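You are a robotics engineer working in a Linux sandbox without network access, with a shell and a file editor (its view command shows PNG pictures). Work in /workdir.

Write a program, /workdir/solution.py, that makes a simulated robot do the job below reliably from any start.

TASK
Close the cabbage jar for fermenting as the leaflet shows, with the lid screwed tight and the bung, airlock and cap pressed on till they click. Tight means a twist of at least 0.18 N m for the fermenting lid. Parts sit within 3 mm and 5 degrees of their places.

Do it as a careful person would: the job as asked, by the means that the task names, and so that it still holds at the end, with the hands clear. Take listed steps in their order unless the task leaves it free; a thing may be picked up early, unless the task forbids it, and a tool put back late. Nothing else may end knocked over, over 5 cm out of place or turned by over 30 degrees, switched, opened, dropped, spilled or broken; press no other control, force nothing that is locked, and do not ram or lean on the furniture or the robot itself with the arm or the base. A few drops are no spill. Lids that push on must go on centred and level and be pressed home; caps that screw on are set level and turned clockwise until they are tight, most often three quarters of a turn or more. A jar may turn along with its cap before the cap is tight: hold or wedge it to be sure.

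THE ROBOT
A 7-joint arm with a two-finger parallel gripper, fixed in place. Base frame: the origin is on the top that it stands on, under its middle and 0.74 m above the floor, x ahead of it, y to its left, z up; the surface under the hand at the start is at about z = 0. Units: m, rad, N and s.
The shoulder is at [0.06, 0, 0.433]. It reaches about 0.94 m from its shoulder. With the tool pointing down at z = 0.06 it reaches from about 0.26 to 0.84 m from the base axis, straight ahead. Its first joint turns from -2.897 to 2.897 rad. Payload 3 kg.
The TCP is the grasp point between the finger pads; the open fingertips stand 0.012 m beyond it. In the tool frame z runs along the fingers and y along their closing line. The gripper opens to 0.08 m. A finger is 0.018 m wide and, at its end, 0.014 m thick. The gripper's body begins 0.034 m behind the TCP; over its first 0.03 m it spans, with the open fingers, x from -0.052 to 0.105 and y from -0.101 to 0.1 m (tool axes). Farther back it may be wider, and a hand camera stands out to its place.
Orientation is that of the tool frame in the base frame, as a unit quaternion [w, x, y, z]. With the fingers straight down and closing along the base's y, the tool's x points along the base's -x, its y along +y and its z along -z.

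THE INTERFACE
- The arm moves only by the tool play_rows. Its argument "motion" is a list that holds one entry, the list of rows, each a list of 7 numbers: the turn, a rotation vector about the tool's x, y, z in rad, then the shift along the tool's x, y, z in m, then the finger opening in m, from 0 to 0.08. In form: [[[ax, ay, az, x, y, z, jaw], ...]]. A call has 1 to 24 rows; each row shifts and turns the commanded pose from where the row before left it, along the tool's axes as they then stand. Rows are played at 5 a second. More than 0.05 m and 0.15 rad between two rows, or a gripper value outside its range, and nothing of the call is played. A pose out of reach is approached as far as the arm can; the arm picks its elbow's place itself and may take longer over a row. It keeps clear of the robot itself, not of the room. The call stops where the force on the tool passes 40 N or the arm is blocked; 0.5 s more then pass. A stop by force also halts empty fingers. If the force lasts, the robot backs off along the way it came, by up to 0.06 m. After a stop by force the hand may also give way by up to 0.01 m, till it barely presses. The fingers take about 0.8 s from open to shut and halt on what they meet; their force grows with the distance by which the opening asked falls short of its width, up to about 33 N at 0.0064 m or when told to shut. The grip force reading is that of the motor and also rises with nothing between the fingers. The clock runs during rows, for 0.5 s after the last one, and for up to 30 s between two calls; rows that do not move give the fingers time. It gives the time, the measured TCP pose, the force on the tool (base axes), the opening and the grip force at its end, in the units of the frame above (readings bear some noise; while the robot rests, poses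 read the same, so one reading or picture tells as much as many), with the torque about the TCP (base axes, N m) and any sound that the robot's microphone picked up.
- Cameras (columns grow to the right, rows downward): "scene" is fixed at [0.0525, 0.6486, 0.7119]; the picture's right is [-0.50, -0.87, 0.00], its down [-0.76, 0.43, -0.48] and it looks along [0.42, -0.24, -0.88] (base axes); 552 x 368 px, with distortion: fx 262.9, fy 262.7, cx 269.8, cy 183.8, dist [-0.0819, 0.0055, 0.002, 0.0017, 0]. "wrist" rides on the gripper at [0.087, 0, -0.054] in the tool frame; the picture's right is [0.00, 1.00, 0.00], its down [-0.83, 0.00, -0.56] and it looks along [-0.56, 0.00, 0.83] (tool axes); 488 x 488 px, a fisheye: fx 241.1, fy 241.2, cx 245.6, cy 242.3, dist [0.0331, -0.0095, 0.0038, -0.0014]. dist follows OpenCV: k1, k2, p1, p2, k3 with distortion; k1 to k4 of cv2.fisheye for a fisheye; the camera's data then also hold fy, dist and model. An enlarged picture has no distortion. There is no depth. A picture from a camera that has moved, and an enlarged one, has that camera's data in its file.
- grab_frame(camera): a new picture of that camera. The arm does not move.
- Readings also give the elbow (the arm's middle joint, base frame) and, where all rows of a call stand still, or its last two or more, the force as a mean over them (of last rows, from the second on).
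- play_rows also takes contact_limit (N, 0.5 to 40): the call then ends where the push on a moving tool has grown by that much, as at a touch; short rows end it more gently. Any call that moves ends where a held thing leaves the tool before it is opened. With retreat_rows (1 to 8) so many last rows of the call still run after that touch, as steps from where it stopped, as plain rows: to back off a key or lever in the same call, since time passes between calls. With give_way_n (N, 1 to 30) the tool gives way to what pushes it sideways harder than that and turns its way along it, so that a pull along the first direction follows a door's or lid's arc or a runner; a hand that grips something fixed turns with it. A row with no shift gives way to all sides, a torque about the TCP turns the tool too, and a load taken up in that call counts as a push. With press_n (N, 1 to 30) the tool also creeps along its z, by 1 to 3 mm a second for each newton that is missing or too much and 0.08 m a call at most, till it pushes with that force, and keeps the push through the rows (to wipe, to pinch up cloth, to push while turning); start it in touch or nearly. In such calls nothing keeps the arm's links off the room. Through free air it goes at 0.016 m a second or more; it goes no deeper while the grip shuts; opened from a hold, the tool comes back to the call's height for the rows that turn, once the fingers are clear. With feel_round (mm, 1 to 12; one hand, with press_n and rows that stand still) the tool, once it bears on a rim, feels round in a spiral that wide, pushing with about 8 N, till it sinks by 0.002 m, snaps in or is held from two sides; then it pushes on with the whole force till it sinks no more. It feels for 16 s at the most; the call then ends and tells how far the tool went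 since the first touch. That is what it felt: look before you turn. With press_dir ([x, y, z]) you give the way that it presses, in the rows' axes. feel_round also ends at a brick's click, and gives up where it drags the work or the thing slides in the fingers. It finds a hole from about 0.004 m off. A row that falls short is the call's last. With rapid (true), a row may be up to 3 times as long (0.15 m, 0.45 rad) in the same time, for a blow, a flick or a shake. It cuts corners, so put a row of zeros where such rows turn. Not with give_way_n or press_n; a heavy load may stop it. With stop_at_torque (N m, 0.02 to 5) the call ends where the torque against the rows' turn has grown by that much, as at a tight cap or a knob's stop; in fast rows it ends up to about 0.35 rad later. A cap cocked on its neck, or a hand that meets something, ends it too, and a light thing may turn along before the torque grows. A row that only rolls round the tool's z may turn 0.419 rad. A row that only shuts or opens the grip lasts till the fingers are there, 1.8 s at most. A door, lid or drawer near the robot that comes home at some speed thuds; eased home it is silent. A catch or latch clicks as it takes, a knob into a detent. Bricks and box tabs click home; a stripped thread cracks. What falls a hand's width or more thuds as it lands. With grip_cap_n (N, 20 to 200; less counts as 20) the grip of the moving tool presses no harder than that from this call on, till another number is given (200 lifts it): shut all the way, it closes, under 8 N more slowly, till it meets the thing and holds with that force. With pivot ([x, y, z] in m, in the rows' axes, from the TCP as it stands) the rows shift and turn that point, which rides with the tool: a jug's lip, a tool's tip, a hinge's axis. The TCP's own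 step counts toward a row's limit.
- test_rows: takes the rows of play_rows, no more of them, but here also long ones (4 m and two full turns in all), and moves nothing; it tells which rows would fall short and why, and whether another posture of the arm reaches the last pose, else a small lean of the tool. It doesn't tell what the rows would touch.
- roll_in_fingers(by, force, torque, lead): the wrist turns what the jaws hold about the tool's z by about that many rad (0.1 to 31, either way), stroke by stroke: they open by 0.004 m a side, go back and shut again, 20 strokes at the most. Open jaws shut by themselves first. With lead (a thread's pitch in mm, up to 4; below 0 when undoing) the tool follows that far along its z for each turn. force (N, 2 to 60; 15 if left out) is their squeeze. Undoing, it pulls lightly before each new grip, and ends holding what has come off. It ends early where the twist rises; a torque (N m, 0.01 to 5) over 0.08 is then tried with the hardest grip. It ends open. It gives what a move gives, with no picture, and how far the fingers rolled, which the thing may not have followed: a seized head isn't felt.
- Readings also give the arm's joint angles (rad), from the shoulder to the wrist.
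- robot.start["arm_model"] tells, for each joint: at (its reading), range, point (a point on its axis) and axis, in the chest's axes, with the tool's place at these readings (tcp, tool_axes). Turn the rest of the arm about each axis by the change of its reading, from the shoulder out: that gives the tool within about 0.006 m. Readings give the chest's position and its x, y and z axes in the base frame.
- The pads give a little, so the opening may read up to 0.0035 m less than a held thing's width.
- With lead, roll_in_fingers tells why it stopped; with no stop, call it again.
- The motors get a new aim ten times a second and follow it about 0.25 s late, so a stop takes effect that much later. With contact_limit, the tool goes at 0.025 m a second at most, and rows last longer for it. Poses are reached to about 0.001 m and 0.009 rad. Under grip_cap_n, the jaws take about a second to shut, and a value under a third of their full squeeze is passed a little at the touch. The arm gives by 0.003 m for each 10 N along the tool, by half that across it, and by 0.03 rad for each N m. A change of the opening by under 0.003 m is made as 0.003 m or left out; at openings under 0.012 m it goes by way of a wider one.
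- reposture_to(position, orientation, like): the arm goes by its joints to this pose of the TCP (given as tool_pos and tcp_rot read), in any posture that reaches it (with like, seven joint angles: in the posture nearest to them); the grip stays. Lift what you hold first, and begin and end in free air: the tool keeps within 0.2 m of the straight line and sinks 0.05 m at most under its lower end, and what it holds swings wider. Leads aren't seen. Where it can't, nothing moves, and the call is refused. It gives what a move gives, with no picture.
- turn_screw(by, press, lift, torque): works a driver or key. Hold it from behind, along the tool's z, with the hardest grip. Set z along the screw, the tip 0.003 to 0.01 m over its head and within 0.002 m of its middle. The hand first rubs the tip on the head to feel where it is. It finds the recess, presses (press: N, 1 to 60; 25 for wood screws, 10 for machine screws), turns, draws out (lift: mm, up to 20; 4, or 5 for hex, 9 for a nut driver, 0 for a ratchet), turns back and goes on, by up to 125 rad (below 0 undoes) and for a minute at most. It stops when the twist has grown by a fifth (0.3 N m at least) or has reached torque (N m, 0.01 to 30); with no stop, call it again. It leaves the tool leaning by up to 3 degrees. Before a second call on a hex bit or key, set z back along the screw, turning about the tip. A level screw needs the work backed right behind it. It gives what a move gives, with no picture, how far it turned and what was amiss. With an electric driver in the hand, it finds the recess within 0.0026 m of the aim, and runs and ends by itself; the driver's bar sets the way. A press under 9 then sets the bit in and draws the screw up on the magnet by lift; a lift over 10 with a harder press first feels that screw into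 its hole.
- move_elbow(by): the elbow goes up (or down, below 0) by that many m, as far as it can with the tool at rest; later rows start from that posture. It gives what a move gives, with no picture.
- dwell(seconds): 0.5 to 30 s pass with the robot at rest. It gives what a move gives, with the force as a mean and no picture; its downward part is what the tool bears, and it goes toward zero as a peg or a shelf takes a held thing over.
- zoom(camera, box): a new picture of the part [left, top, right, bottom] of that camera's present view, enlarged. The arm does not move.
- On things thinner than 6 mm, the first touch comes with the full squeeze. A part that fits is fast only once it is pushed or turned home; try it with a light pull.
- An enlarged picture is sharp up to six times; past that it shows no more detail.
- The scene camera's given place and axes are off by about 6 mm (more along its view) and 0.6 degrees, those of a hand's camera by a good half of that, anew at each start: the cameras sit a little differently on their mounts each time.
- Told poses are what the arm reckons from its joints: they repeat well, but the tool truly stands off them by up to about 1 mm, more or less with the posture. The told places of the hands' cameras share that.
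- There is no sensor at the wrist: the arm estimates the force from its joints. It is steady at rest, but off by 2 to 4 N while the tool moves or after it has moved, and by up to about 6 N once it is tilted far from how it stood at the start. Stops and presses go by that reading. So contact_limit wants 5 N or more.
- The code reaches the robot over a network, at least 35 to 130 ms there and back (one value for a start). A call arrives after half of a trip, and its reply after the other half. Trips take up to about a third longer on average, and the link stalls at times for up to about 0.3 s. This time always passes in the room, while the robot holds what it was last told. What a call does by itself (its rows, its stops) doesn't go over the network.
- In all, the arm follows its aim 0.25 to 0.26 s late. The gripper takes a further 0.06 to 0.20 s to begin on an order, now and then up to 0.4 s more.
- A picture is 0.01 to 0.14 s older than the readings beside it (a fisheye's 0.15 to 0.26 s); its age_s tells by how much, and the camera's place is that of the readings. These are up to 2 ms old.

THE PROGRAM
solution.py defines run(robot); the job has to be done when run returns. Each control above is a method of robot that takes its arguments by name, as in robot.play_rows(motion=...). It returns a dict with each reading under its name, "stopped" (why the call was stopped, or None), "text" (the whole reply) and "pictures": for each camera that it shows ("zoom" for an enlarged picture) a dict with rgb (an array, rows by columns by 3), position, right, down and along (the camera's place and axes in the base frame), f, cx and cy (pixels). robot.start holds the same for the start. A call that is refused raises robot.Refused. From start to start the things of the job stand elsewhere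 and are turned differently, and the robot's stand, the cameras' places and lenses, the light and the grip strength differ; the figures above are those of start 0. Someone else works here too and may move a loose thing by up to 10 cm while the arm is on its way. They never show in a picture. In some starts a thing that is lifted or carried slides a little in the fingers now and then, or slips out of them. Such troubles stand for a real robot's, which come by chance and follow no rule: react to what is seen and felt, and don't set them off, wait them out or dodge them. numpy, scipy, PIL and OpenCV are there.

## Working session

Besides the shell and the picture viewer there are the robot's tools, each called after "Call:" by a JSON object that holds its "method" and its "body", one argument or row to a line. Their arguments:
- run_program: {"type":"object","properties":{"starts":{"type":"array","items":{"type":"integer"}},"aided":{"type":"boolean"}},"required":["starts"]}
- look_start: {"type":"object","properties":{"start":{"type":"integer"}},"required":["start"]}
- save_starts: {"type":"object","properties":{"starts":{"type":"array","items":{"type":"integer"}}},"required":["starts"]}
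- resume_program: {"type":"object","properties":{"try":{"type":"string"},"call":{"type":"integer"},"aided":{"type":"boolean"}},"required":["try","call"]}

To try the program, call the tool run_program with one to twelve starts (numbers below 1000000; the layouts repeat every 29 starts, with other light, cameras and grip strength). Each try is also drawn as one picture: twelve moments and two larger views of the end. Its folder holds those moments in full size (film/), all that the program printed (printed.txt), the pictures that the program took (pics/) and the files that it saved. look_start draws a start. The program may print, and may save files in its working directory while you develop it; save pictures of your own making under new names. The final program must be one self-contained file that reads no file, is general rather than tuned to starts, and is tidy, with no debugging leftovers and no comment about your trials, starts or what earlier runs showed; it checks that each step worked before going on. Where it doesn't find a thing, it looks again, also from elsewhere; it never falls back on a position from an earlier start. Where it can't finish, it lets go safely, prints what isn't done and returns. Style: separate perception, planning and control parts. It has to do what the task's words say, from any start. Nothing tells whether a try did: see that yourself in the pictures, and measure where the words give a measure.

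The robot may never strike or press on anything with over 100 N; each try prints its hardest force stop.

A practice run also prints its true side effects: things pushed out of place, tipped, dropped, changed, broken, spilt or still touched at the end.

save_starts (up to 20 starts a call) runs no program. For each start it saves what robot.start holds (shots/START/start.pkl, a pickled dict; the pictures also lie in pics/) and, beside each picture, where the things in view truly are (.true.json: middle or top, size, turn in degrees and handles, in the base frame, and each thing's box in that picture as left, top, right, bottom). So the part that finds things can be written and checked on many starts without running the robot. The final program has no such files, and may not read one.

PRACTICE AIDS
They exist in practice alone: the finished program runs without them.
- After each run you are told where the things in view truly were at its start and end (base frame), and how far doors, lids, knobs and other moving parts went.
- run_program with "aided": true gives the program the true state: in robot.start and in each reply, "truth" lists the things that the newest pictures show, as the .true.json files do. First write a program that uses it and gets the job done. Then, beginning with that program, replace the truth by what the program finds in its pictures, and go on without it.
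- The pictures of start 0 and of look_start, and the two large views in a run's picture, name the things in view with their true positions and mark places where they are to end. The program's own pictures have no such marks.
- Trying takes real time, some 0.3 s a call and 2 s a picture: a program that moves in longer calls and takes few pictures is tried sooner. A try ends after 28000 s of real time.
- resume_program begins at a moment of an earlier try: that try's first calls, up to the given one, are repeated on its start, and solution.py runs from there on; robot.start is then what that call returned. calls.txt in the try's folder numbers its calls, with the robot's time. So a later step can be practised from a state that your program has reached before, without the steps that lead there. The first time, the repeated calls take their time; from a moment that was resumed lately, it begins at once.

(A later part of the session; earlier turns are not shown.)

View /workdir/runs/088_start119/film.png

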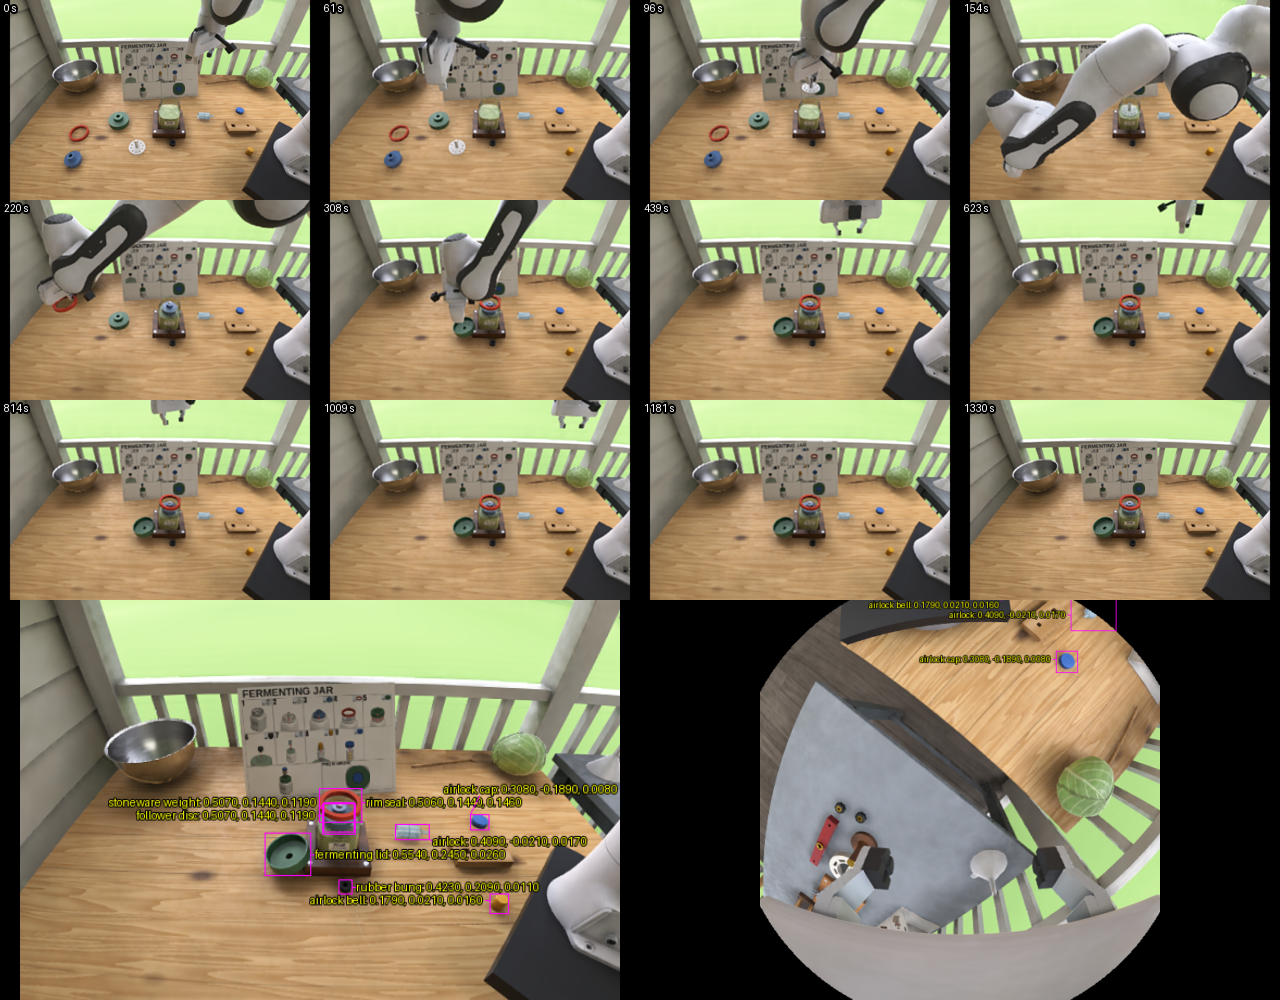

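```bash
cd /workdir && cat src/21_find.py
```

```text
def best(fits, least):
    """The fit with the highest score, if that is at least the given one."""
    return max((fit for fit in fits if fit.score >= least), key=lambda fit: fit.score, default=None)


def find_holder(view):
    """The jar's holder, sought around every patch of shredded cabbage."""
    fits = []
    for place, _ in blobs(view, KRAUT, 0.08, 0.008, wood_around=0):
        for yaw in np.arange(4) * np.pi / 8:
            guess = Pose(flat(place), turn(Z * yaw))
            fits.append(match([view], HOLDER, guess, on_table(0.012, 0.15), screens=GLASS.at(guess)))
    return best([fit for fit in fits if fit.share > 0.25], 0.42)


def sighting(view, shape, guess, spread, **options):
    """A shape's outline, the pixels where the view shows it, and their weights; or None."""
    fit = match([view], shape, guess, spread, **options)
    if fit.edges < 0.5:
        return None
    outline = Outline(view, shape, fit.pose, options.get("screens", ()))
    offset, contrast = view.find_edges(outline.pixels, outline.normals, 2)
    return outline, outline.pixels + offset[:, None] * outline.normals, np.clip(contrast / 8, 0, 1)


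def calibrate(holder, holder_views, open_hand_views):
    """Fits the hand camera's mounting error and the holder's pose together, to the holder from
    different sides and to the finger pads. Returns the holder's pose, or None if they disagree."""
    far = [sighting(view, HOLDER, holder, (0.006, 0.006, 0.004, 0.015, 0.015, 0.03), screens=GLASS.at(holder))
           for view in holder_views]
    near = [sighting(view.unscreened(), OPEN_PADS, view.tool, (0.003, 0.003, 0.005, 0.01, 0.01, 0.01), axes=view.told.R)
            for view in open_hand_views]
    far, near = list(filter(None, far)), list(filter(None, near))
    if len(far) < 2 or not near:
        return None
    spread = np.r_[0.003, 0.003, 0.005, [0.006] * 3, 0.02, 0.02, 0.001, 0.1]

    def holder_at(state):
        return holder.turned(Z * state[9]) + state[6:9]

    def misses(state, sightings):
        return np.concatenate([
            ((outline.view.project(pose @ outline.points, state[:6]) - seen) * outline.normals).sum(1) * weight
            for outline, seen, weight in sightings
            for pose in [holder_at(state) if sightings is far else outline.view.tool]])

    state = least_squares(lambda s: np.r_[misses(s * spread, far), misses(s * spread, near), 0.5 * s],
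                          np.zeros(10), loss="soft_l1", f_scale=0.5).x * spread
    note("calibrated", len(far), len(near), [np.median(abs(misses(state, group))) for group in (far, near)])
    if max(np.median(abs(misses(state, group))) for group in (far, near)) > 0.8:
        return None
    holder_views[0].camera.error = state[:6]
    return holder_at(state)


def is_round(lean):
    """Whether a part at this lean looks the same from all sides."""
    return np.sin(lean) < 0.3


def seeker(view, part, pose, spread, screens):
    """A matcher for a part that has slid on the table by about spread."""
    yaw_spread = 0 if is_round(pose.lean) else min(0.3, 60 * spread)
    return Matcher([view], part.shape, pose, on_table(spread, yaw_spread), pivot=part.middle(pose), screens=screens)


def follow(view, part, pose, spread, screens=()):
    """Finds a part on the table again, within about spread of where it was."""
    return seeker(view, part, pose, spread, screens).search().refine().result()


def patch_height(part, lean):
    """How high over the table the middle of a resting part's patch of colour lies."""
    height = part.middle(part.resting(np.zeros(3), lean))[2]
    return min(height, 0.017) if is_round(lean) else height


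def fit_rests(view, part, place, level, rests, screens, yaw=0.0):
    """Fits of a part that shows at a place, for each of the given ways of resting on a top at that level."""
    fits = []
    for lean, _ in rests:
        rise = patch_height(part, lean)
        spot = view.eye + (place - view.eye) * (level + rise - view.eye[2]) / (place[2] - view.eye[2]) - Z * rise
        yaws = (0.0,) if is_round(lean) else yaw + np.arange(8) * np.pi / 4
        seekers = [seeker(view, part, part.resting(spot, lean, angle), 0.2 * part.radius + 0.004, screens).search()
                   for angle in yaws]
        fits += [matcher.refine().result() for matcher in sorted(seekers, key=lambda matcher: -matcher.merit)[:3]]
    return fits


def rated(view, part, pose, screens):
    """How well a part fits at a pose, allowing for small errors in the camera's place."""
    slack = (0.001, 0.001, 0.001, 0.015, 0.015, 0.015)
    fit = Matcher([view], part.shape, pose, slack, pivot=part.middle(pose), screens=screens).refine().result()
    return replace(fit, pose=pose)


def find_part(view, part, rests, screens, level):
    """Every place where the view seems to show the part: on the table, or on a top at a higher level."""
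    area = 0.0022 if part is AIRLOCK else np.pi * (part.radius ** 2 - 0.6 * part.offset ** 2)
    rise = patch_height(part, rests[0][0])
    fits = [best(fit_rests(view, part, place, level, rests, screens, yaw), 0.45)
            for place, yaw in blobs(view, part.shape.colour, level + rise, area, wood_around=0.0 if level else 0.3)
            if view.shows(place, screens) and (not level or distance(screens, place - Z * (rise + 0.001)) < 0)]
    return [fit for fit in fits if fit and fit.share > 0.4]


def right_face(view, pose):
    """The seal's pose, turned over if need be: only its foot shows a dark groove between two bright rims."""
    facing = unit(view.eye - SEAL.middle(pose)) @ pose.axis
    rings = pose @ (Z * SEAL.height * (facing > 0)
                    + mm(35.2, 38.7, 42.2)[:, None, None] * heading(np.arange(60) * np.pi / 30))
    inner, middle, outer = sample(view.tint[..., 0] + view.tint[..., 2], view.project(rings))
    darker = ((inner + outer) / 2 - middle)[view.shows(rings[1])]
    note("groove", np.median(darker), facing)
    if abs(facing) < 0.35 or (np.mean(darker > 0.25) > 0.5) == (facing < 0):
        return pose
    return SEAL.resting(SEAL.spot(pose), np.pi - pose.lean, bearing(-pose.axis) * (not is_round(pose.lean)))


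def find_block(view):
    """The drying block, sought around every small dark spot that could be one of its holes."""
    fits = []
    for place, _ in blobs(view, SHADOW, 0.022, 0.00015):
        for yaw in np.arange(16) * np.pi / 8:
            guess = Pose(flat(place) + 0.035 * heading(yaw), turn(Z * yaw))
            fits.append(Matcher([view], BLOCK, guess, on_table(0.001, 0.12), pivot=place).search())
    fits = sorted(fits, key=lambda matcher: -matcher.merit)[:3]
    fits = [matcher.refine().result() for matcher in fits]
    return next((fit.pose for fit in fits if fit.share > 0.6 and fit.edges > 0.9), None)


class TableTop:
    """A plan of the places where some view showed bare wood."""

    CELL, HALF = 0.01, 110

    def __init__(self):
        ticks = np.arange(-self.HALF, self.HALF + 1) * self.CELL
        self.cells = np.stack([*np.meshgrid(ticks, ticks), np.zeros((len(ticks),) * 2)], -1)
        self.wood = np.zeros(self.cells.shape[:2], np.float32)

    def add(self, view):
        self.wood = np.maximum(self.wood, sample(view.likeness(WOOD, 1), view.project(self.cells)))

    def _read(self, plan, points):
        return sample(plan, points[..., :2] / self.CELL + self.HALF)

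    def bare(self, points):
        return self._read(self.wood, points)

    def room(self, points):
        """The distance from each point to the nearest place that was not seen bare."""
        return self._read(np.float32(ndimage.distance_transform_edt(self.wood > 0.4) * self.CELL), points)

    def edge(self, place, way):
        """A pose on the edge of the table that lies roughly this way from a place; x points outwards."""
        cells, marks = self.cells[self.wood > 0.5] - place, np.arange(0, 0.4, self.CELL)
        yaws = bearing(way) + np.linspace(-0.6, 0.6, 61)
        counts = np.array([np.histogram(cells @ heading(yaw), marks)[0] for yaw in yaws], float)
        drops = ndimage.correlate1d(counts, (1, 1, 1, -1, -1, -1), mode="nearest")
        i, j = np.unravel_index(drops.argmax(), drops.shape)
        return Pose(place + marks[j] * heading(yaws[i]), turn(Z * yaws[i]))

    def doubt_reader(self):
        """A function that gives 1 for low points over wide patches that were not seen bare."""
        covered = ndimage.binary_opening(self.wood < 0.4, np.ones((8, 8)))
        plan = ndimage.binary_dilation(covered, iterations=3).astype(np.float32)
        return lambda points: self._read(plan, points) * (points[..., 2] < 0.16)


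def find_leaflet(views, table):
    """The leaflet: paper colour on its face, no wood under it, and wood around its foot."""
    across, up = np.meshgrid(np.linspace(-0.19, 0.19, 7), np.linspace(0.05, 0.95, 4))
    face = np.stack([across, 0.0965 * (up - 1), 0.265 * up], -1).reshape(-1, 3)
    ends = [(side * 0.23, y, 0) for side in (-1, 1) for y in (-0.08, -0.04, 0, 0.04)]
    apron = np.r_[[(x, -0.115, 0) for x in across[0]], ends]

    def score(states):
        axes = turn(states[:, 2:] * Z).transpose(0, 2, 1)
        on_face, around = (points @ axes + flat(states)[:, None] for points in (face, apron))
        paper, count = 0, 8
        for view in views:
            pixels = view.project(on_face)
            paper = paper + sample(view.likeness(LEAFLET.colour, 2) - view.likeness(WOOD, 2), pixels).sum(1)
            count = count + view.contains(pixels).sum(1)
        return 0.5 * paper / count + table.bare(around).mean(1) - table.bare(flat(on_face)).mean(1)

    random = np.random.default_rng(0)
    states = random.uniform((-0.9, -0.9, -np.pi), (0.9, 0.9, np.pi), (150000, 3))
    foot, front = flat(states), 0.13 * heading(states[:, 2] - np.pi / 2)
    states = states[(table.bare(foot + front) > 0.5) & (table.bare(foot + 0.5 * front) < 0.5)]
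    for step in 0.03 * 0.6 ** np.arange(6):
        if not len(states):
            return None
        states = states[np.argsort(-score(states))[:20]]
        jitter = random.normal(size=(40 * len(states), 3)) * (step, step, 4 * step)
        states = np.r_[states, np.repeat(states, 40, 0) + jitter]
    state = states[score(states).argmax()]
    guess = Pose(flat(state), turn(Z * state[2]))
    fits = [match([view], LEAFLET, guess, on_table(0.008, 0.03)) for view in views]
    fit = best([fit for fit in fits if fit.share > 0.4], 0.35)
    return fit.pose if fit else guess if score(state[None])[0] > 0.7 else None


def find_clutter(view, table, shape):
    """The bowl by its level rim, or the head of cabbage by a rim that faces the eye."""
    radius, _, height = shape.lines[0][0][0]
    face = turned_shape([(-1, 0, 1000 * radius)], [(1000 * radius, 0)], shape.colour)
    places = table.cells[::2, ::2][ndimage.maximum_filter(table.wood, 11)[::2, ::2] > 0.5] + Z * height
    sight = unit(view.eye - places)
    axes = turn(unit(np.cross(Z, sight)) * np.arccos(sight[:, 2:]) * (shape is CABBAGE))
    ring = face.lines[0][0][::3] @ axes.transpose(0, 2, 1)
    score = sum(weight * sample(view.likeness(shape.colour, 1), view.project(places[:, None] + size * ring)).mean(1)
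                for size, weight in ((0.4, 1), (0.85, 1), (1.2, -1)))
    score *= view.shows(places) & (sight[:, 2] > 0.45)
    fits = [match([view], face, Pose(places[i], axes[i]), on_table(0.015)) for i in np.argsort(-score)[:2]]
    return best([fit for fit in fits if fit.share > 0.6 and fit.edges > 0.55], 0.47)


def find_in_hand(view, part, hold, gripped):
    """The tool's pose in the frame of the part between its fingers, or None if the part is gone.
    The bung shrinks in the grip, which must not be taken for distance."""
    tool, sway, squashed = view.tool, 0.04 if part.offset else 0.01, gripped and part is BUNG
    spread = (0.0003 if squashed else 0.003, 0.0005 if gripped else 0.002, 0.003, sway, 0.08, sway)
    fits = {scale: match([view], part.shape.narrowed(scale), tool @ hold.inverse(), spread, axes=tool.R, pivot=tool.p)
            for scale in ((1.0, 0.96, 0.92) if squashed else (1.0,))}
    fit = fits[max(fits, key=lambda scale: fits[scale].edges + scale / 2)]
    note("in hand", part.name, fit, "shift", (tool.local(fit.pose.p) - hold.inverse().p) * 1000, "turn", np.degrees(turn_vector(tool.R.T @ fit.pose.R @ hold.R)))
    return fit.pose.inverse() @ tool if fit.edges > 0.45 else None


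def find_on_jar(views, part, seat):
    """The pose of a part at or somewhat above its seat, from views from different sides."""
    spread = (0.0012, 0.0012, 0.0012, 0.02, 0.02, 0)
    fit = match(views, part.shape, seat, spread)
    note("on jar", part.name, fit, seat.inverse() @ fit.pose)
    if fit.score < 0.6:
        rises = np.arange(0.006, part.mouth - part.seat + 0.006, 0.006)
        fit = best([match(views, part.shape, seat + Z * rise, (0.0036, 0.0036, 0.0036, sway, sway, 0))
                    for rise in rises for sway in (0.06, 0.25)], fit.score + 0.08) or fit
        note("on jar, wider", part.name, fit, seat.inverse() @ fit.pose)
    return fit.pose if fit.edges > 0.4 and fit.colour > 0.15 else None


class World:
    """What is known about the things on the table."""

    def __init__(self):
        self.holder = self.neck = self.leaflet = self.block = self.wall = None
        self.clutter = {}  # the fit from the nearest view, for the bowl and the cabbage
        self.loose, self.last_seen, self.fitted = {}, {}, {}
        self.mistakes = {part: [] for part in PARTS}  # poses at which a part was thought to be, in vain
        self.table = TableTop()

    def fixtures(self):
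        placed = [(LEAFLET, self.leaflet), (BLOCK, self.block), (HOLDER, self.holder), (WALL, self.wall)]
        placed += [(shape, Pose(flat(fit.pose.p))) for shape, fit in self.clutter.items()]
        return STAND + [solid for shape, pose in placed if pose for solid in shape.at(pose)]

    def jar(self):
        stack = [solid for part, pose in self.fitted.items() for solid in part.shape.at(pose)]
        return GLASS.at(self.holder) + stack if self.holder else []

    def obstacles(self, but=None):
        return self.fixtures() + [solid for part, pose in self.loose.items() if part is not but
                                  for solid in part.shape.at(pose)]

    def screens(self):
        return self.fixtures() + self.jar()

    def levels(self):
        """The heights of the tops that a falling part can land on."""
        lid = [LID.seat + solid.pose.p[2] + solid.half[2] for solid in LID.shape.solids[::2]]
        return [0.0, 0.022, 0.03, 0.1] + lid * (LID in self.fitted)

    def forget(self, part):
        if part in self.loose:
            self.mistakes[part].append(self.loose.pop(part))

    def neighbours(self, part):
        """The other loose parts that lie within a hand's breadth of a part, nearest first."""
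        place = part.middle(self.loose[part])
        gaps = {other: distance(other.shape.at(pose), place) for other, pose in self.loose.items() if other is not part}
        return sorted((other for other in gaps if gaps[other] < 0.14), key=gaps.get)

    def seat(self, part):
        """Where the part belongs: upright, on the axis of the part that carries it."""
        below = self.fitted.get(part.base)
        place = below @ (Z * part.base.height) if below else self.neck.p
        return Pose(place).at_height(part.seat)

    def see_neck(self, views):
        """Measures the jar's own axis; the jar has some play in its holder."""
        guess = Pose(flat(self.holder.p))
        fit = match(views, NECK, guess, (0.001, 0.001, 0.0005, 0, 0, 0))
        note("neck", fit, guess.inverse() @ fit.pose)
        self.neck = fit.pose if fit.edges > 0.35 else self.neck or guess

    def centred(self, part):
        """Whether a part on the jar stands upright on its axis, at most its play too high."""
        pose, seat = self.fitted[part], self.seat(part)
        return norm(flat(pose.p - seat.p)) < part.slack and pose.lean < 0.06 and pose.p[2] - seat.p[2] < part.play

    def seated(self, part):
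        return self.centred(part) and self.fitted[part].p[2] < part.seat + 0.0025

    def study(self, views, wanted):
        """Takes in wide views: drops what is no longer in its place, and seeks what is missing.
        Returns whether any part or obstacle turned out to be elsewhere."""
        before = [*self.loose.values(), *(fit.pose for fit in self.clutter.values())]
        for view in views:
            self.table.add(view)
            self._verify(view)
        self._seek_fixtures(views)
        for part in wanted:
            rests, levels = (part.rests, self.levels()) if part in self.last_seen else (part.rests[:1], [0.0])
            pose = self.loose.get(part) or self._locate(views, part, rests, levels)
            if pose:
                self.loose[part] = self.last_seen[part] = pose
        return before != [*self.loose.values(), *(fit.pose for fit in self.clutter.values())]

    def _seek_fixtures(self, views):
        self.leaflet = self.leaflet or find_leaflet(views, self.table)
        if self.leaflet:
            place, across = self.leaflet.p, self.leaflet.R[:, 1]
            self.wall = self.table.edge(place, across * np.sign(across @ (place - self.holder.p)))
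        for view in views:
            self.block = self.block or find_block(view)
            for shape in (BOWL, CABBAGE):
                fit, known = find_clutter(view, self.table, shape), self.clutter.get(shape)
                if fit and (not known or fit.pixel < 0.8 * known.pixel):
                    note("clutter", shape is CABBAGE, fit, fit.pose)
                    self.clutter[shape] = fit

    def _locate(self, views, part, rests, levels):
        """The pose where the views best agree that the part rests, or None."""
        def same(a, b):
            return norm(a.p - b.p) < 0.02 and abs(a.lean - b.lean) < 0.1

        screens, others, places = self.screens(), self.obstacles(but=part), []
        fits = [fit for view in views for level in levels for fit in find_part(view, part, rests, screens, level)]
        for fit in sorted(fits, key=lambda fit: fit.pixel):
            if distance(others, part.middle(fit.pose)) > 0 and not any(same(fit.pose, other.pose) for other in places):
                places.append(fit)
        for fit in places:
            seen = [fit] + [follow(view, part, fit.pose, 0.006, screens) for view in views
                            if view.shows(part.middle(fit.pose), screens)]
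            fit.edges, fit.colour = np.average([(other.edges, other.colour) for other in seen], 0,
                                               [other.share / other.pixel for other in seen])
            fit.edges -= 0.2 * sum(same(fit.pose, mistake) for mistake in self.mistakes[part])
        fit = best(places, 0.48)
        note("located", part.name, fit, fit and fit.pose, len(places))
        return fit and fit.pose

    def _verify(self, view):
        for part, pose in list(self.loose.items()):
            screens = self.obstacles(but=part) + self.jar()
            if view.pixel_size(pose.p) < 0.0026 and Outline(view, part.shape, pose, screens).share > 0.8:
                fit = follow(view, part, pose, 0.003, screens)
                if fit.score < 0.35:
                    note("gone", part.name, fit)
                    self.forget(part)

    def look_again(self, view, part):
        """The exact pose of a loose part from a close view, or None if it is no longer there."""
        pose, screens = self.loose[part], self.screens()
        same = follow(view, part, pose, 0.005, screens)
        spot = part.spot(same.pose)
        others = fit_rests(view, part, spot + Z * patch_height(part, pose.lean), spot[2], part.rests, screens)
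        same, *others = (rated(view, part, fit.pose, screens) for fit in [same] + others)
        note("close look", part.name, same, *["%.1f" % fit.pose.lean + _fmt(fit) for fit in others if fit.score > 0.5])
        fit = best(others, same.score + 0.03) or same
        if fit.edges < 0.6:
            return self.forget(part)
        self.loose[part] = right_face(view, fit.pose) if part is SEAL else fit.pose
        return self.loose[part]
```

```bash
cd /workdir && sed -n 95,335p src/20_see.py; python sh.py 88 119 a189-225 0.8
```

```text
    def shows(self, points, screens=()):
        """Whether the points are in the picture, and behind neither the hand nor a screen."""
        shown, eye = self.contains(self.project(points)), self.eye
        for solid in [*self.hand, *screens]:
            shown &= ~solid.hides(points, eye)
        return shown

    def _cached(self, key, make):
        if key not in self.cache:
            self.cache[key] = make()
        return self.cache[key]

    def likeness(self, colour, blur=0):
        """How well each pixel matches a colour range, 0 to 1."""
        def make():
            if blur:
                return cv2.GaussianBlur(self.likeness(colour), (0, 0), blur)
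            low, high = np.transpose(colour) + self.camera.wood
            depth = np.minimum(self.tint - low, high - self.tint) / (0.06, 0.08, 0.25)
            return np.clip(depth + 0.5, 0, 1).min(-1).astype(np.float32)
        return self._cached((colour, blur), make)

    @property
    def lab(self):
        return self._cached("lab", lambda: cv2.GaussianBlur(
            cv2.cvtColor(self.rgb, cv2.COLOR_RGB2LAB) * np.float32([0.6, 1, 1]), (0, 0), 0.8))

    def edge_field(self, blur):
        """Saturated structure tensor (xx, xy, yy), spread out so that near misses score."""
        def make():
            if blur:
                return cv2.GaussianBlur(self.edge_field(0), (0, 0), blur) * np.float32(np.sqrt(blur))
            gx, gy = (cv2.Sobel(self.lab, -1, *order, scale=1 / 8) for order in ((1, 0), (0, 1)))
            tensor = np.stack([(a * b).sum(-1) for a, b in ((gx, gx), (gx, gy), (gy, gy))], -1)
            return tensor / (tensor[..., :1] + tensor[..., 2:] + 16)
        return self._cached(("edges", blur), make)

    def find_edges(self, pixels, normals, reach):
        """Offset along each normal to the best edge within reach, and that edge's contrast."""
        ticks = np.arange(-reach - 1.5, reach + 1.51, 0.5)
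        line = pixels[:, None] + ticks[None, :, None] * normals[:, None]
        side = (normals[:, ::-1] * (1, -1))[:, None]
        profile = sum(sample(self.lab, line + k * side) for k in (-1.5, 0, 1.5)) / 3
        step = norm(profile[:, 4:] - profile[:, :-4])
        before, here, after, ticks = step[:, :-2], step[:, 1:-1], step[:, 2:], ticks[3:-3]
        merit = (np.minimum(here, 20) * ((here >= before) & (here > after))
                 * np.exp(-0.5 * (ticks / (0.7 * reach)) ** 2))
        pick = np.arange(len(pixels)), merit.argmax(1)
        a, b, c = before[pick], here[pick], after[pick]
        offset = ticks[pick[1]] + 0.25 * (a - c) / np.minimum(a - 2 * b + c, -1e-6)
        found = merit[pick] > 0
        return np.where(found, offset, 0), np.where(found, b, 0)


def sample(image, pixels):
    """Bilinear lookup for any array of pixel coordinates; zero outside the picture."""
    points = np.reshape(pixels, (-1, 2)).astype(np.float32)
    padded = np.resize(points, (len(points) // 1024 + 1, 1024, 2))
    values = cv2.remap(image, padded, None, cv2.INTER_LINEAR).reshape(-1, *image.shape[2:])
    return values[:len(points)].reshape(*np.shape(pixels)[:-1], *image.shape[2:])


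class Outline:
    """The points of a shape's edges that a view shows, in the shape's own frame."""

    def __init__(self, view, shape, pose, screens=()):
        eye = pose.local(view.eye)
        lines = shape.lines + [line for solid in shape.solids for line in self._flanks(solid, eye)]
        points, tangents = (np.concatenate(column) for column in zip(*lines))
        sight = unit(eye - points)
        across = unit(np.cross(tangents, sight))
        way = np.linspace(0, 2, 81)[None, 1:, None] ** 2 * shape.size / 2 * sight[:, None]
        open_to_eye = distance(shape.solids, points[:, None] + way).min(1) > -3e-4
        through, margin = np.concatenate([way, -way], 1), np.clip(1.5 * view.pixel_size(pose.p), 0.001, 0.0015)
        covered = [distance(shape.solids, (points + side * margin * across)[:, None] + through).min(1) < 0
                   for side in (1, -1)]
        across[covered[0]] *= -1
        border = covered[0] != covered[1]
        keep = open_to_eye & view.shows(pose @ points, screens)
        self.share = keep.sum() / max(open_to_eye.sum(), 1)
        self.view, self.colour, self.points, self.border = view, shape.colour, points[keep], border[keep]
        self.pixels = view.project(pose @ self.points)
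        along = unit(view.project(pose @ (points + 1e-4 * tangents)[keep]) - self.pixels)
        outward = view.project(pose @ (points + 1e-4 * across)[keep]) - self.pixels
        self.normals = along[:, ::-1] * (1, -1)
        self.normals *= np.where((self.normals * outward).sum(1) < 0, -1, 1)[:, None]

    @staticmethod
    def _flanks(solid, eye):
        if not isinstance(solid, Tube) or solid.half[2] < 0.0035 or norm(eye[:2]) < 1.05 * solid.radius:
            return []
        heights = np.linspace(-0.8, 0.8, int(solid.half[2] / 0.001))[:, None] * solid.half[2] * Z
        spread = np.arccos(solid.radius / norm(eye[:2]))
        return [(solid.pose @ (solid.radius * heading(bearing(eye) + side * spread) + heights),
                 np.tile(Z, (len(heights), 1))) for side in (1, -1)]

    def edge_score(self, pixels, blur):
        nx, ny = self.normals.T
        weights = np.stack([nx * nx, 2 * nx * ny, ny * ny], -1)
        return (sample(self.view.edge_field(blur), pixels) * weights).sum(-1).mean(-1)

    def colour_score(self, pixels, blur, depth):
        """The shape's colour just inside its border, less that just outside."""
        if self.colour is None or not self.border.any():
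            return np.zeros(pixels.shape[:-2])
        likeness, pixels = self.view.likeness(self.colour, blur), pixels[..., self.border, :]
        step = depth * self.normals[self.border]
        return (sample(likeness, pixels - step) - sample(likeness, pixels + step)).mean(-1)


@dataclass
class Fit:
    pose: Pose
    pixel: float           # size of a pixel at the shape
    edges: float = 0.0     # share of the outline that lies on an edge in the picture
    colour: float = 0.0    # contrast of the shape's colour across its border
    share: float = 0.0     # share of the outline that nothing hides

    @property
    def score(self):
        return (self.edges + self.colour) / 2


class Matcher:
    """Fits a shape to one or more views, starting from a guess.

    spread gives the guess's uncertainty as three shifts and three turns, in the given axes and
    about the given pivot; a zero holds that freedom fixed.
    """

    def __init__(self, views, shape, guess, spread, axes=None, pivot=None, screens=()):
        self.views, self.shape, self.screens = views, shape, screens
        self.frame = Pose(guess.p if pivot is None else pivot, axes)
        self.guess = self.frame.inverse() @ guess
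        self.spread = np.array(spread, float)
        self.pixel = views[0].pixel_size(guess.p)
        self.state, self.merit = np.zeros(6), 0.0

    @property
    def pose(self):
        change = self.state * self.spread
        return self.frame @ Pose(change[:3], turn(change[3:])) @ self.guess

    def _outlines(self):
        outlines = (Outline(view, self.shape, self.pose, self.screens) for view in self.views)
        return [outline for outline in outlines if len(outline.points) > 10]

    def _pixels(self, outline, states):
        change = states * self.spread
        points = (self.guess @ outline.points) @ turn(change[:, 3:]).transpose(0, 2, 1)
        return outline.view.project(self.frame @ (points + change[:, None, :3]))

    def _likeness(self, outline, states, blur):
        pixels = self._pixels(outline, states)
        return outline.edge_score(pixels, blur) + outline.colour_score(pixels, blur, 1.5 * blur)

    def _misses(self, outline, reach):
        """For each outline point: how it moves with the state, its nearest edge, and the contrast."""
        pixels = self._pixels(outline, self.state + np.r_[np.zeros((1, 6)), 0.01 * np.eye(6)])
        slopes = ((pixels[1:] - pixels[0]) * outline.normals).sum(-1).T / 0.01
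        return slopes, *outline.view.find_edges(pixels[0], outline.normals, np.ceil(reach))

    def search(self):
        """Random search from coarse to fine, on colour and edges."""
        stride = self.spread * np.repeat((1, self.shape.size / 2), 3) / self.pixel
        random, reach, outlines = np.random.default_rng(0), stride.max(), self._outlines()
        count = min(60 * 2 ** np.count_nonzero(stride > 0.2 * reach), 700)
        while reach > 0.7 and outlines:
            blur = 2 ** int(np.clip(np.log2(reach / 2), 0, 3))
            states = random.normal(size=(count, 6)) * np.minimum(1, reach / np.maximum(stride, 1e-9))
            states = self.state + states * (stride > 0) * (np.arange(count) > 0)[:, None]
            score = np.mean([self._likeness(outline, states, blur) for outline in outlines], 0)
            score -= 0.006 * (states ** 2).sum(1)
            self.state, self.merit = states[score.argmax()], score.max()
            reach /= 2.2
        return self

    def refine(self):
        """Robust least squares on the distances to the nearest edges."""
        slack = max(0.6, 1.5e-4 / self.pixel)
        for reach in (5 * slack, 3 * slack):
            outlines = self._outlines()
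            for _ in range(3 if outlines else 0):
                misses = [self._misses(outline, reach) for outline in outlines]
                slopes, offset, contrast = map(np.concatenate, zip(*misses))
                step = np.zeros(6)
                for _ in range(3):
                    weight = np.clip(contrast / 8, 0, 1) / (1 + ((offset - slopes @ step) / slack) ** 2)
                    weighted = slopes.T * weight * 40 / len(weight) / slack ** 2
                    step = np.linalg.solve(weighted @ slopes + np.eye(6), weighted @ offset - self.state)
                self.state = self.state + step
        return self

    def result(self):
        slack, ratings = max(1.0, 4e-4 / self.pixel), []
        for outline in self._outlines():
            offset, contrast = outline.view.find_edges(outline.pixels, outline.normals, np.ceil(2 * slack))
            ratings.append(((np.clip(contrast / 3 - 0.7, 0, 1) * (abs(offset) <= slack)).mean(),
                            outline.colour_score(outline.pixels, 0, max(1.5, 0.001 / self.pixel)), outline.share))
        return Fit(self.pose, self.pixel, *(np.mean(ratings, 0) if ratings else ()))


def match(*args, **options):
    return Matcher(*args, **options).search().refine().result()


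def on_table(shift, turn_spread=0.0):
    """The spread of something that can only slide and turn on the table."""
    return (shift, shift, 0, 0, 0, turn_spread)


def blobs(view, colour, z, area, wood_around=0.3):
    """Patches of a colour that have about the given area, if they lie at height z, and wood
    around them. Gives each one's place and the heading of its longest extent."""
    mask = cv2.morphologyEx((view.likeness(colour) > 0.5).astype(np.uint8), cv2.MORPH_CLOSE, np.ones((3, 3)))
    count, labels, stats, centres = cv2.connectedComponentsWithStats(mask)
    found = []
    for label, place in zip(range(1, count), view.at_height(centres, z)[1:]):
        if not norm(flat(place)) < 1.15:
            continue
        pixel = view.pixel_size(place)
        if stats[label, 4] < 8 or not 0.15 < stats[label, 4] * pixel ** 2 / area < 4:
            continue
        if not view.shows(place):
            continue
        rows, columns = np.nonzero(labels == label)
        pixels = np.c_[columns, rows].astype(np.float32)
        hull = cv2.convexHull(pixels)[:, 0]
        around = hull + unit(hull - centres[label]) * max(3, 0.008 / pixel)
        around = np.linspace(around, np.roll(around, 1, 0), 4).reshape(-1, 2)
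        if sample(view.likeness(WOOD), around).mean() < wood_around:
            continue
        points = view.at_height(pixels[::len(pixels) // 300 + 1], z)
        if np.isfinite(points).all():
            direction = np.linalg.eigh(np.cov(points.T))[1][:, -1]
            found.append((view.at_height((hull.min(0) + hull.max(0)) / 2, z)[0], bearing(direction)))
    return found
```

View /workdir/tmp/m1.png

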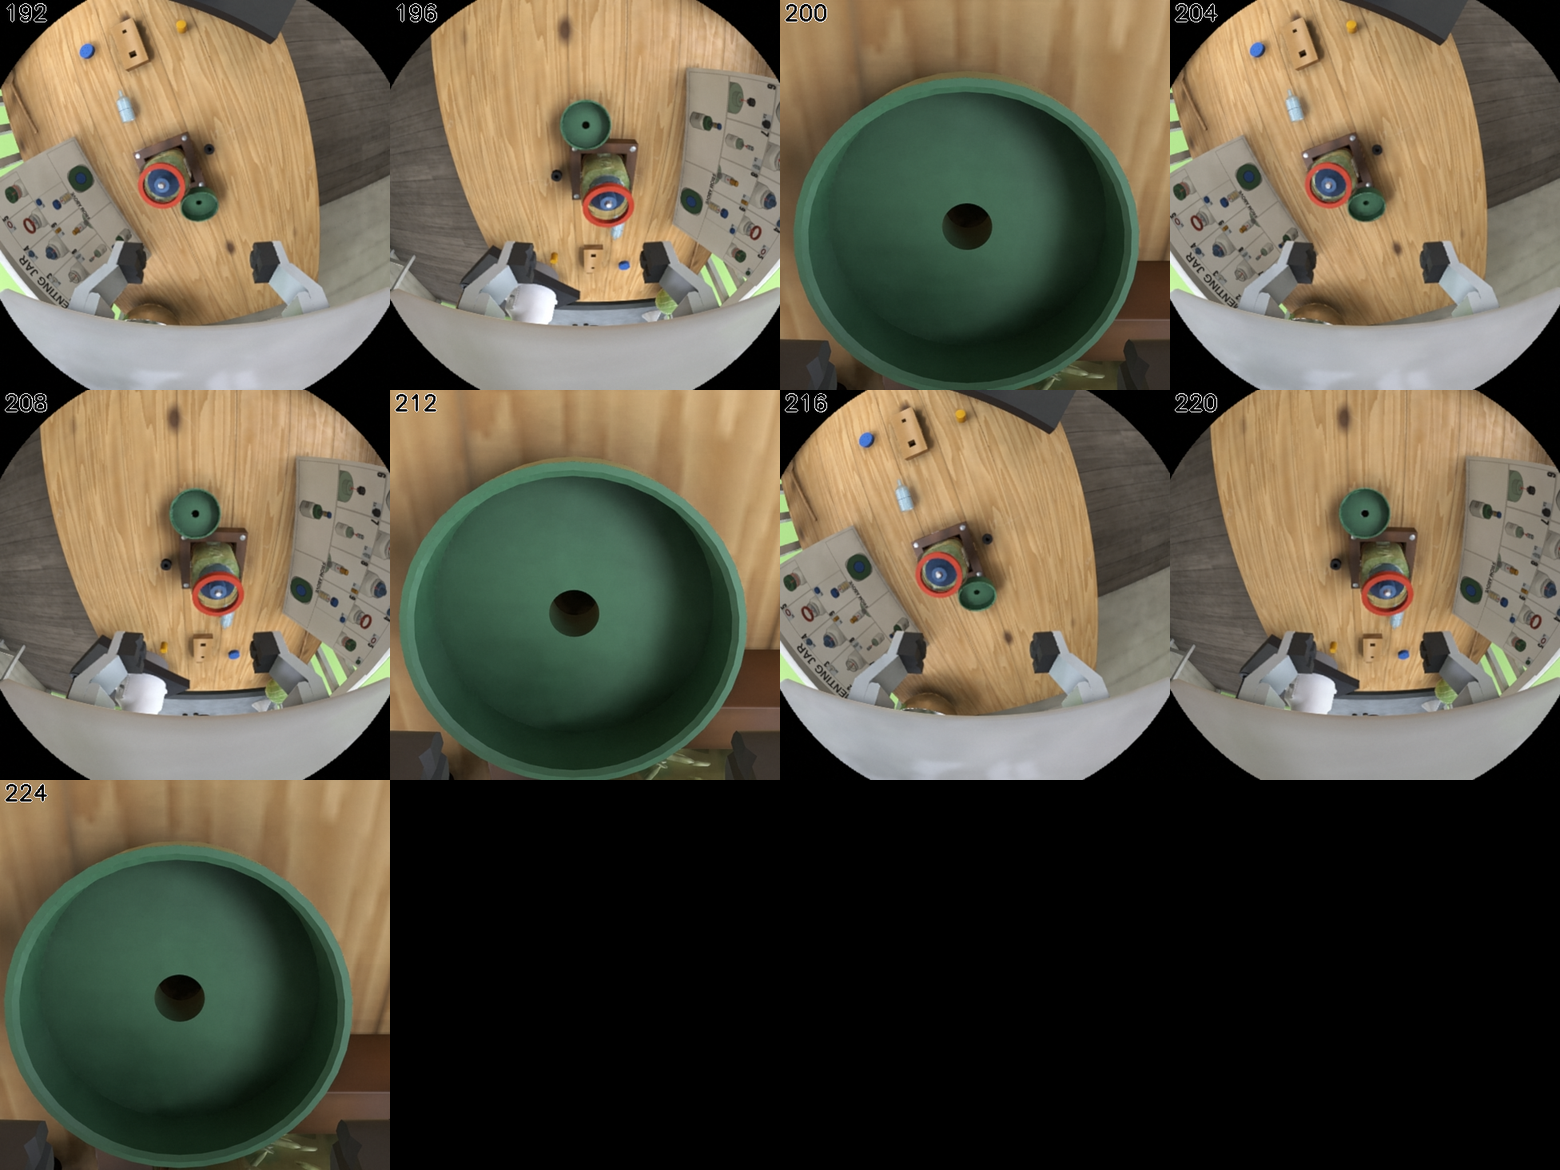

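```bash
cd /workdir && cat ck.py; cat t76.py | head -40; cat data.py | head -40; cat tools.py | head -60
```

```text
from dv import *
import pickle,lib
from lib import _fmt
_KEEP = {k: v for k, v in vars(lib).items() if isinstance(v, (Part, Shape))}
_KEEP.update({'STAND%d' % i: s for i, s in enumerate(STAND)})
def load(run,s,name):
    class U(pickle.Unpickler):
        def persistent_load(s, k): return None if k == 'robot' else getattr(lib,k[6:]) if k.startswith('class:') else _KEEP[k]
    job=U(open(rundir(run,s)+'/ckpt_%s.pkl'%name,'rb')).load(); job.planner.jar_routes={}
    return job
from ck import *
from lib import _fmt
job=load(83,23,'disc'); w,P=job.world,job.planner; k=P.kinematics
for p in PARTS[:6]:
    del w.loose[p]; w.fitted[p]=w.seat(p)
part=BELL
for xy in eval(sys.argv[1]):
  pose=Pose((*xy,0)); w.loose[part]=pose; t0=time.time()
  for r in itertools.islice(P.to_cornered(part,pose),4):
    print(xy,_fmt(r),round(r.gap,4),r.aside,r.opening,round(time.time()-t0),np.round(r.path[0],2))
  print('end',round(time.time()-t0))
import pickle,glob,numpy as np
def readlog(d):
    out=[]
    with open(d+'/log.pkl','rb') as f:
        while True:
            try: out.append(pickle.load(f))
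            except (EOFError,pickle.UnpicklingError): break
    return out
def rundir(n,s): return glob.glob(f'/workdir/runs/{n:03d}_start{s}')[0]
def survey(s): return readlog(rundir(32 if s<8 else 33,s))
def pictures(log):
    out=[]
    for name,k,r,tag in log:
        if isinstance(r,dict):
            for cam,p in (r.get('pictures') or {}).items(): out.append(dict(tag=tag,cam=k.get('camera',cam),zoom=cam=='zoom',pic=p,reply=r,truth={t['name']:t for t in r.get('truth') or []}))
    return out
def truth(log,first=True):
    T={}
    for name,k,r,tag in log:
        if isinstance(r,dict):
            for t in r.get('truth') or []:
                if first: T.setdefault(t['name'],t)
                else: T[t['name']]=t
    return T
import sys, numpy as np
from PIL import Image
def montage(paths, out, cols=2, scale=1.0):
    ims=[Image.open(p).convert('RGB') if isinstance(p,str) else Image.fromarray(p) for p in paths]
    ims=[i.resize((int(i.width*scale),int(i.height*scale)),Image.LANCZOS) for i in ims]
    w=max(i.width for i in ims); h=max(i.height for i in ims)
    rows=(len(ims)+cols-1)//cols
    M=Image.new('RGB',(w*cols,h*rows))
    for k,i in enumerate(ims): M.paste(i,((k%cols)*w,(k//cols)*h))
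    M.save(out)
if __name__=='__main__':
    montage(sys.argv[4:],sys.argv[1],int(sys.argv[2]),float(sys.argv[3]))
```

```bash
cd /workdir && cat dv.py; cat ed.py; sed -n 1,94p src/20_see.py; ls tmp/lib.py lib.py 2>&1
```

```text
import importlib,subprocess,sys,glob,numpy as np,cv2,time
from data import *
from tools import montage
import os,tempfile; _d=tempfile.mkdtemp(dir='/workdir/tmp',prefix='lib'); import atexit,shutil; atexit.register(shutil.rmtree,_d)
open(_d+'/lib.py','w').write(''.join(open(f).read() for f in sorted(glob.glob('/workdir/src/*.py')))+open('/workdir/devnote.py').read())
sys.path.insert(0,_d)
import lib as S
from lib import *
NAME={DISC:'follower disc',WEIGHT:'stoneware weight',SEAL:'rim seal',LID:'fermenting lid',BUNG:'rubber bung',AIRLOCK:'airlock',BELL:'airlock bell',CAP:'airlock cap'}
def toolpose(r): return Pose(r['tool_pos'],Rotation.from_quat(np.roll(r['tcp_rot'],-1)).as_matrix())
def views(log):
    cams={'wrist':Camera(),'scene':Camera()}; out=[]; last=None
    for n,(name,k,r,tag) in enumerate(log):
        if not isinstance(r,dict): continue
        if 'tool_pos' in r: last=r
        for cam,p in (r.get('pictures') or {}).items():
            c=k.get('camera','wrist' if cam=='zoom' else cam); t=toolpose(last)
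            hand=[s.moved(t) for s in (HAND_SCREEN if c=='wrist' else HAND_BODY)+fingers(last['opening'])]
            v=View(p,cams[c],hand); v.tag=tag; v.n=n; v.cam=c; v.zoom=cam=='zoom'; v.reading=t; v.opening=last['opening']; v.truth={t['name']:t for t in r.get('truth') or []}
            if not v.zoom: v.learn_wood()
            out.append(v)
    return out
def overlay(v,items,scale=1,crop=None,text=''):
    im=v.rgb.copy(); o=np.zeros(2)
    if crop is not None:
        c=v.project(crop[0]); h=crop[1]/v.pixel_size(crop[0]); scale=crop[2]/(2*h); o=c-h
        im=cv2.warpAffine(im,np.array([[scale,0,-o[0]*scale],[0,scale,-o[1]*scale]]),(crop[2],crop[2]),flags=cv2.INTER_CUBIC)
    elif scale!=1: im=cv2.warpAffine(im,np.array([[scale,0,0],[0,scale,0.]]),tuple((v.size*scale).astype(int).tolist()),flags=cv2.INTER_CUBIC)
    for it in items:
        ol=Outline(v,*it)
        for p,b in zip(ol.pixels,ol.border): cv2.circle(im,tuple(np.round((p-o)*scale).astype(int).tolist()),1,(255,0,255) if b else (0,255,255),-1)
    if text: cv2.putText(im,text,(3,14),0,0.45,(255,255,255),3); cv2.putText(im,text,(3,14),0,0.45,(0,0,0),1)
    return im
def calibrated(run,s):
    log=readlog(rundir(run,s)); V=views(log); import re as _re
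    txt=open(rundir(run,s)+'/dev.txt').read(); m=_re.search(r'holder \((\S+) (\S+) (\S+) .*\[(.*)\]',txt)
    V[1].camera.error=np.array(m.group(4).split(),float)
    return log,V,mm(*map(float,m.groups()[:3]))
def sub(f,a,b,n=1):
    f='/workdir/src/'+{'head':'00_head','things':'10_things','see':'20_see','find':'21_find','kin':'30_kin','plan':'31_plan','arm':'40_arm','job':'50_job'}[f]+'.py'
    s=open(f).read(); assert s.count(a)>=1,(f,a); assert n==0 or s.count(a)==1,('many',f,a); open(f,'w').write(s.replace(a,b))
def between(f,a,b,new):
    f='/workdir/src/'+{'head':'00_head','things':'10_things','see':'20_see','find':'21_find','kin':'30_kin','plan':'31_plan','arm':'40_arm','job':'50_job'}[f]+'.py'
    s=open(f).read(); i=s.index(a); j=s.index(b,i) if b else len(s); open(f,'w').write(s[:i]+new+s[j:])


# ======================================================================================
# Perception
# ======================================================================================

class Camera:
    """What this start has taught about a camera: its mounting error and its colour cast."""

    def __init__(self):
        self.error = np.zeros(6)
        self.wood_seen = []

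    @property
    def wood(self):
        return np.median(self.wood_seen, 0) if self.wood_seen else np.array([0.24, -0.45, 4.95])


class View:
    """A picture with its geometry. hand lists the robot's own solids in front of it."""

    def __init__(self, picture, camera, hand=()):
        self.camera, self.hand = camera, list(hand)
        axes = np.transpose([picture["right"], picture["down"], picture["along"]])
        self.told = Pose(picture["position"], Rotation.from_matrix(axes).as_matrix())
        self.focal = np.array([picture["f"], picture.get("fy", picture["f"])], float)
        self.centre = np.array([picture["cx"], picture["cy"]], float)
        self.fisheye = picture.get("model") == "fisheye"
        self.dist = np.array(picture.get("dist", np.zeros(5)), float)
        self.rgb = np.ascontiguousarray(picture["rgb"], np.uint8)
        self.size = np.array(self.rgb.shape[1::-1])
        red, green, blue = np.moveaxis(np.log(cv2.GaussianBlur(
            self.rgb.astype(np.float32), (0, 0), 0.6) + 6), 2, 0)
        self.tint = np.stack([red - green, blue - green, green], -1)
        self.cache = {}

    def learn_wood(self):
        woody = ((self.tint > (0.12, -0.9, 4.0)) & (self.tint < (0.5, -0.22, 6.0))).all(-1)
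        if woody.mean() > 0.05:
            self.camera.wood_seen.append(np.median(self.tint[woody], 0))

    def pose(self, error=None):
        error = self.camera.error if error is None else error
        return self.told @ Pose(error[:3], turn(error[3:]))

    @property
    def eye(self):
        return self.pose().p

    @property
    def tool(self):
        """The pose of the tool that carries the camera; steadier than the arm's own reading."""
        return self.told @ CAMERA.inverse()

    def unscreened(self):
        """This view, for looking at the hand itself."""
        view = copy.copy(self)
        view.hand = []
        return view

    def pixel_size(self, point):
        """The length at a point that one pixel spans."""
        return norm(point - self.eye) / self.focal[0]

    def project(self, points, error=None):
        """Pixel coordinates; far outside the picture for points that the lens cannot see."""
        local = self.pose(error).local(points)
        across = np.maximum(norm(local[..., :2]), 1e-9)
        angle = np.arctan2(across, local[..., 2])
        if self.fisheye:
            bent = angle * np.polyval([*self.dist[::-1], 1], angle ** 2)
            plane = local[..., :2] * (bent / across)[..., None]
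        else:
            plane = local[..., :2] / np.maximum(local[..., 2:], 1e-6)
            if self.dist.any():
                k1, k2, p1, p2, k3 = self.dist
                r2 = (plane ** 2).sum(-1, keepdims=True)
                plane = (plane * (1 + r2 * (k1 + r2 * (k2 + r2 * k3)) + 2 * (plane @ (p2, p1))[..., None])
                         + r2 * (p2, p1))
        return np.where((angle < 1.06)[..., None], plane * self.focal + self.centre, -1e4)

    def at_height(self, pixels, z):
        """The points at height z that the pixels look at (NaN above the horizon)."""
        plane = ((np.reshape(pixels, (-1, 2)) - self.centre) / self.focal)[:, None]
        undistort = cv2.fisheye.undistortPoints if self.fisheye else cv2.undistortPoints
        plane = undistort(plane, np.eye(3), self.dist)[:, 0]
        pose = self.pose()
        rays = np.c_[plane, np.ones(len(plane))] @ pose.R.T
        length = np.where(rays[:, 2] < -0.05, (z - pose.p[2]) / np.minimum(rays[:, 2], -0.05), np.nan)
        return pose.p + rays * length[:, None]

    def contains(self, pixels, border=2):
        return ((pixels >= border) & (pixels <= self.size - 1 - border)).all(-1)

ls: cannot access 'tmp/lib.py': No such file or directory
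ls: cannot access 'lib.py': No such file or directory
```

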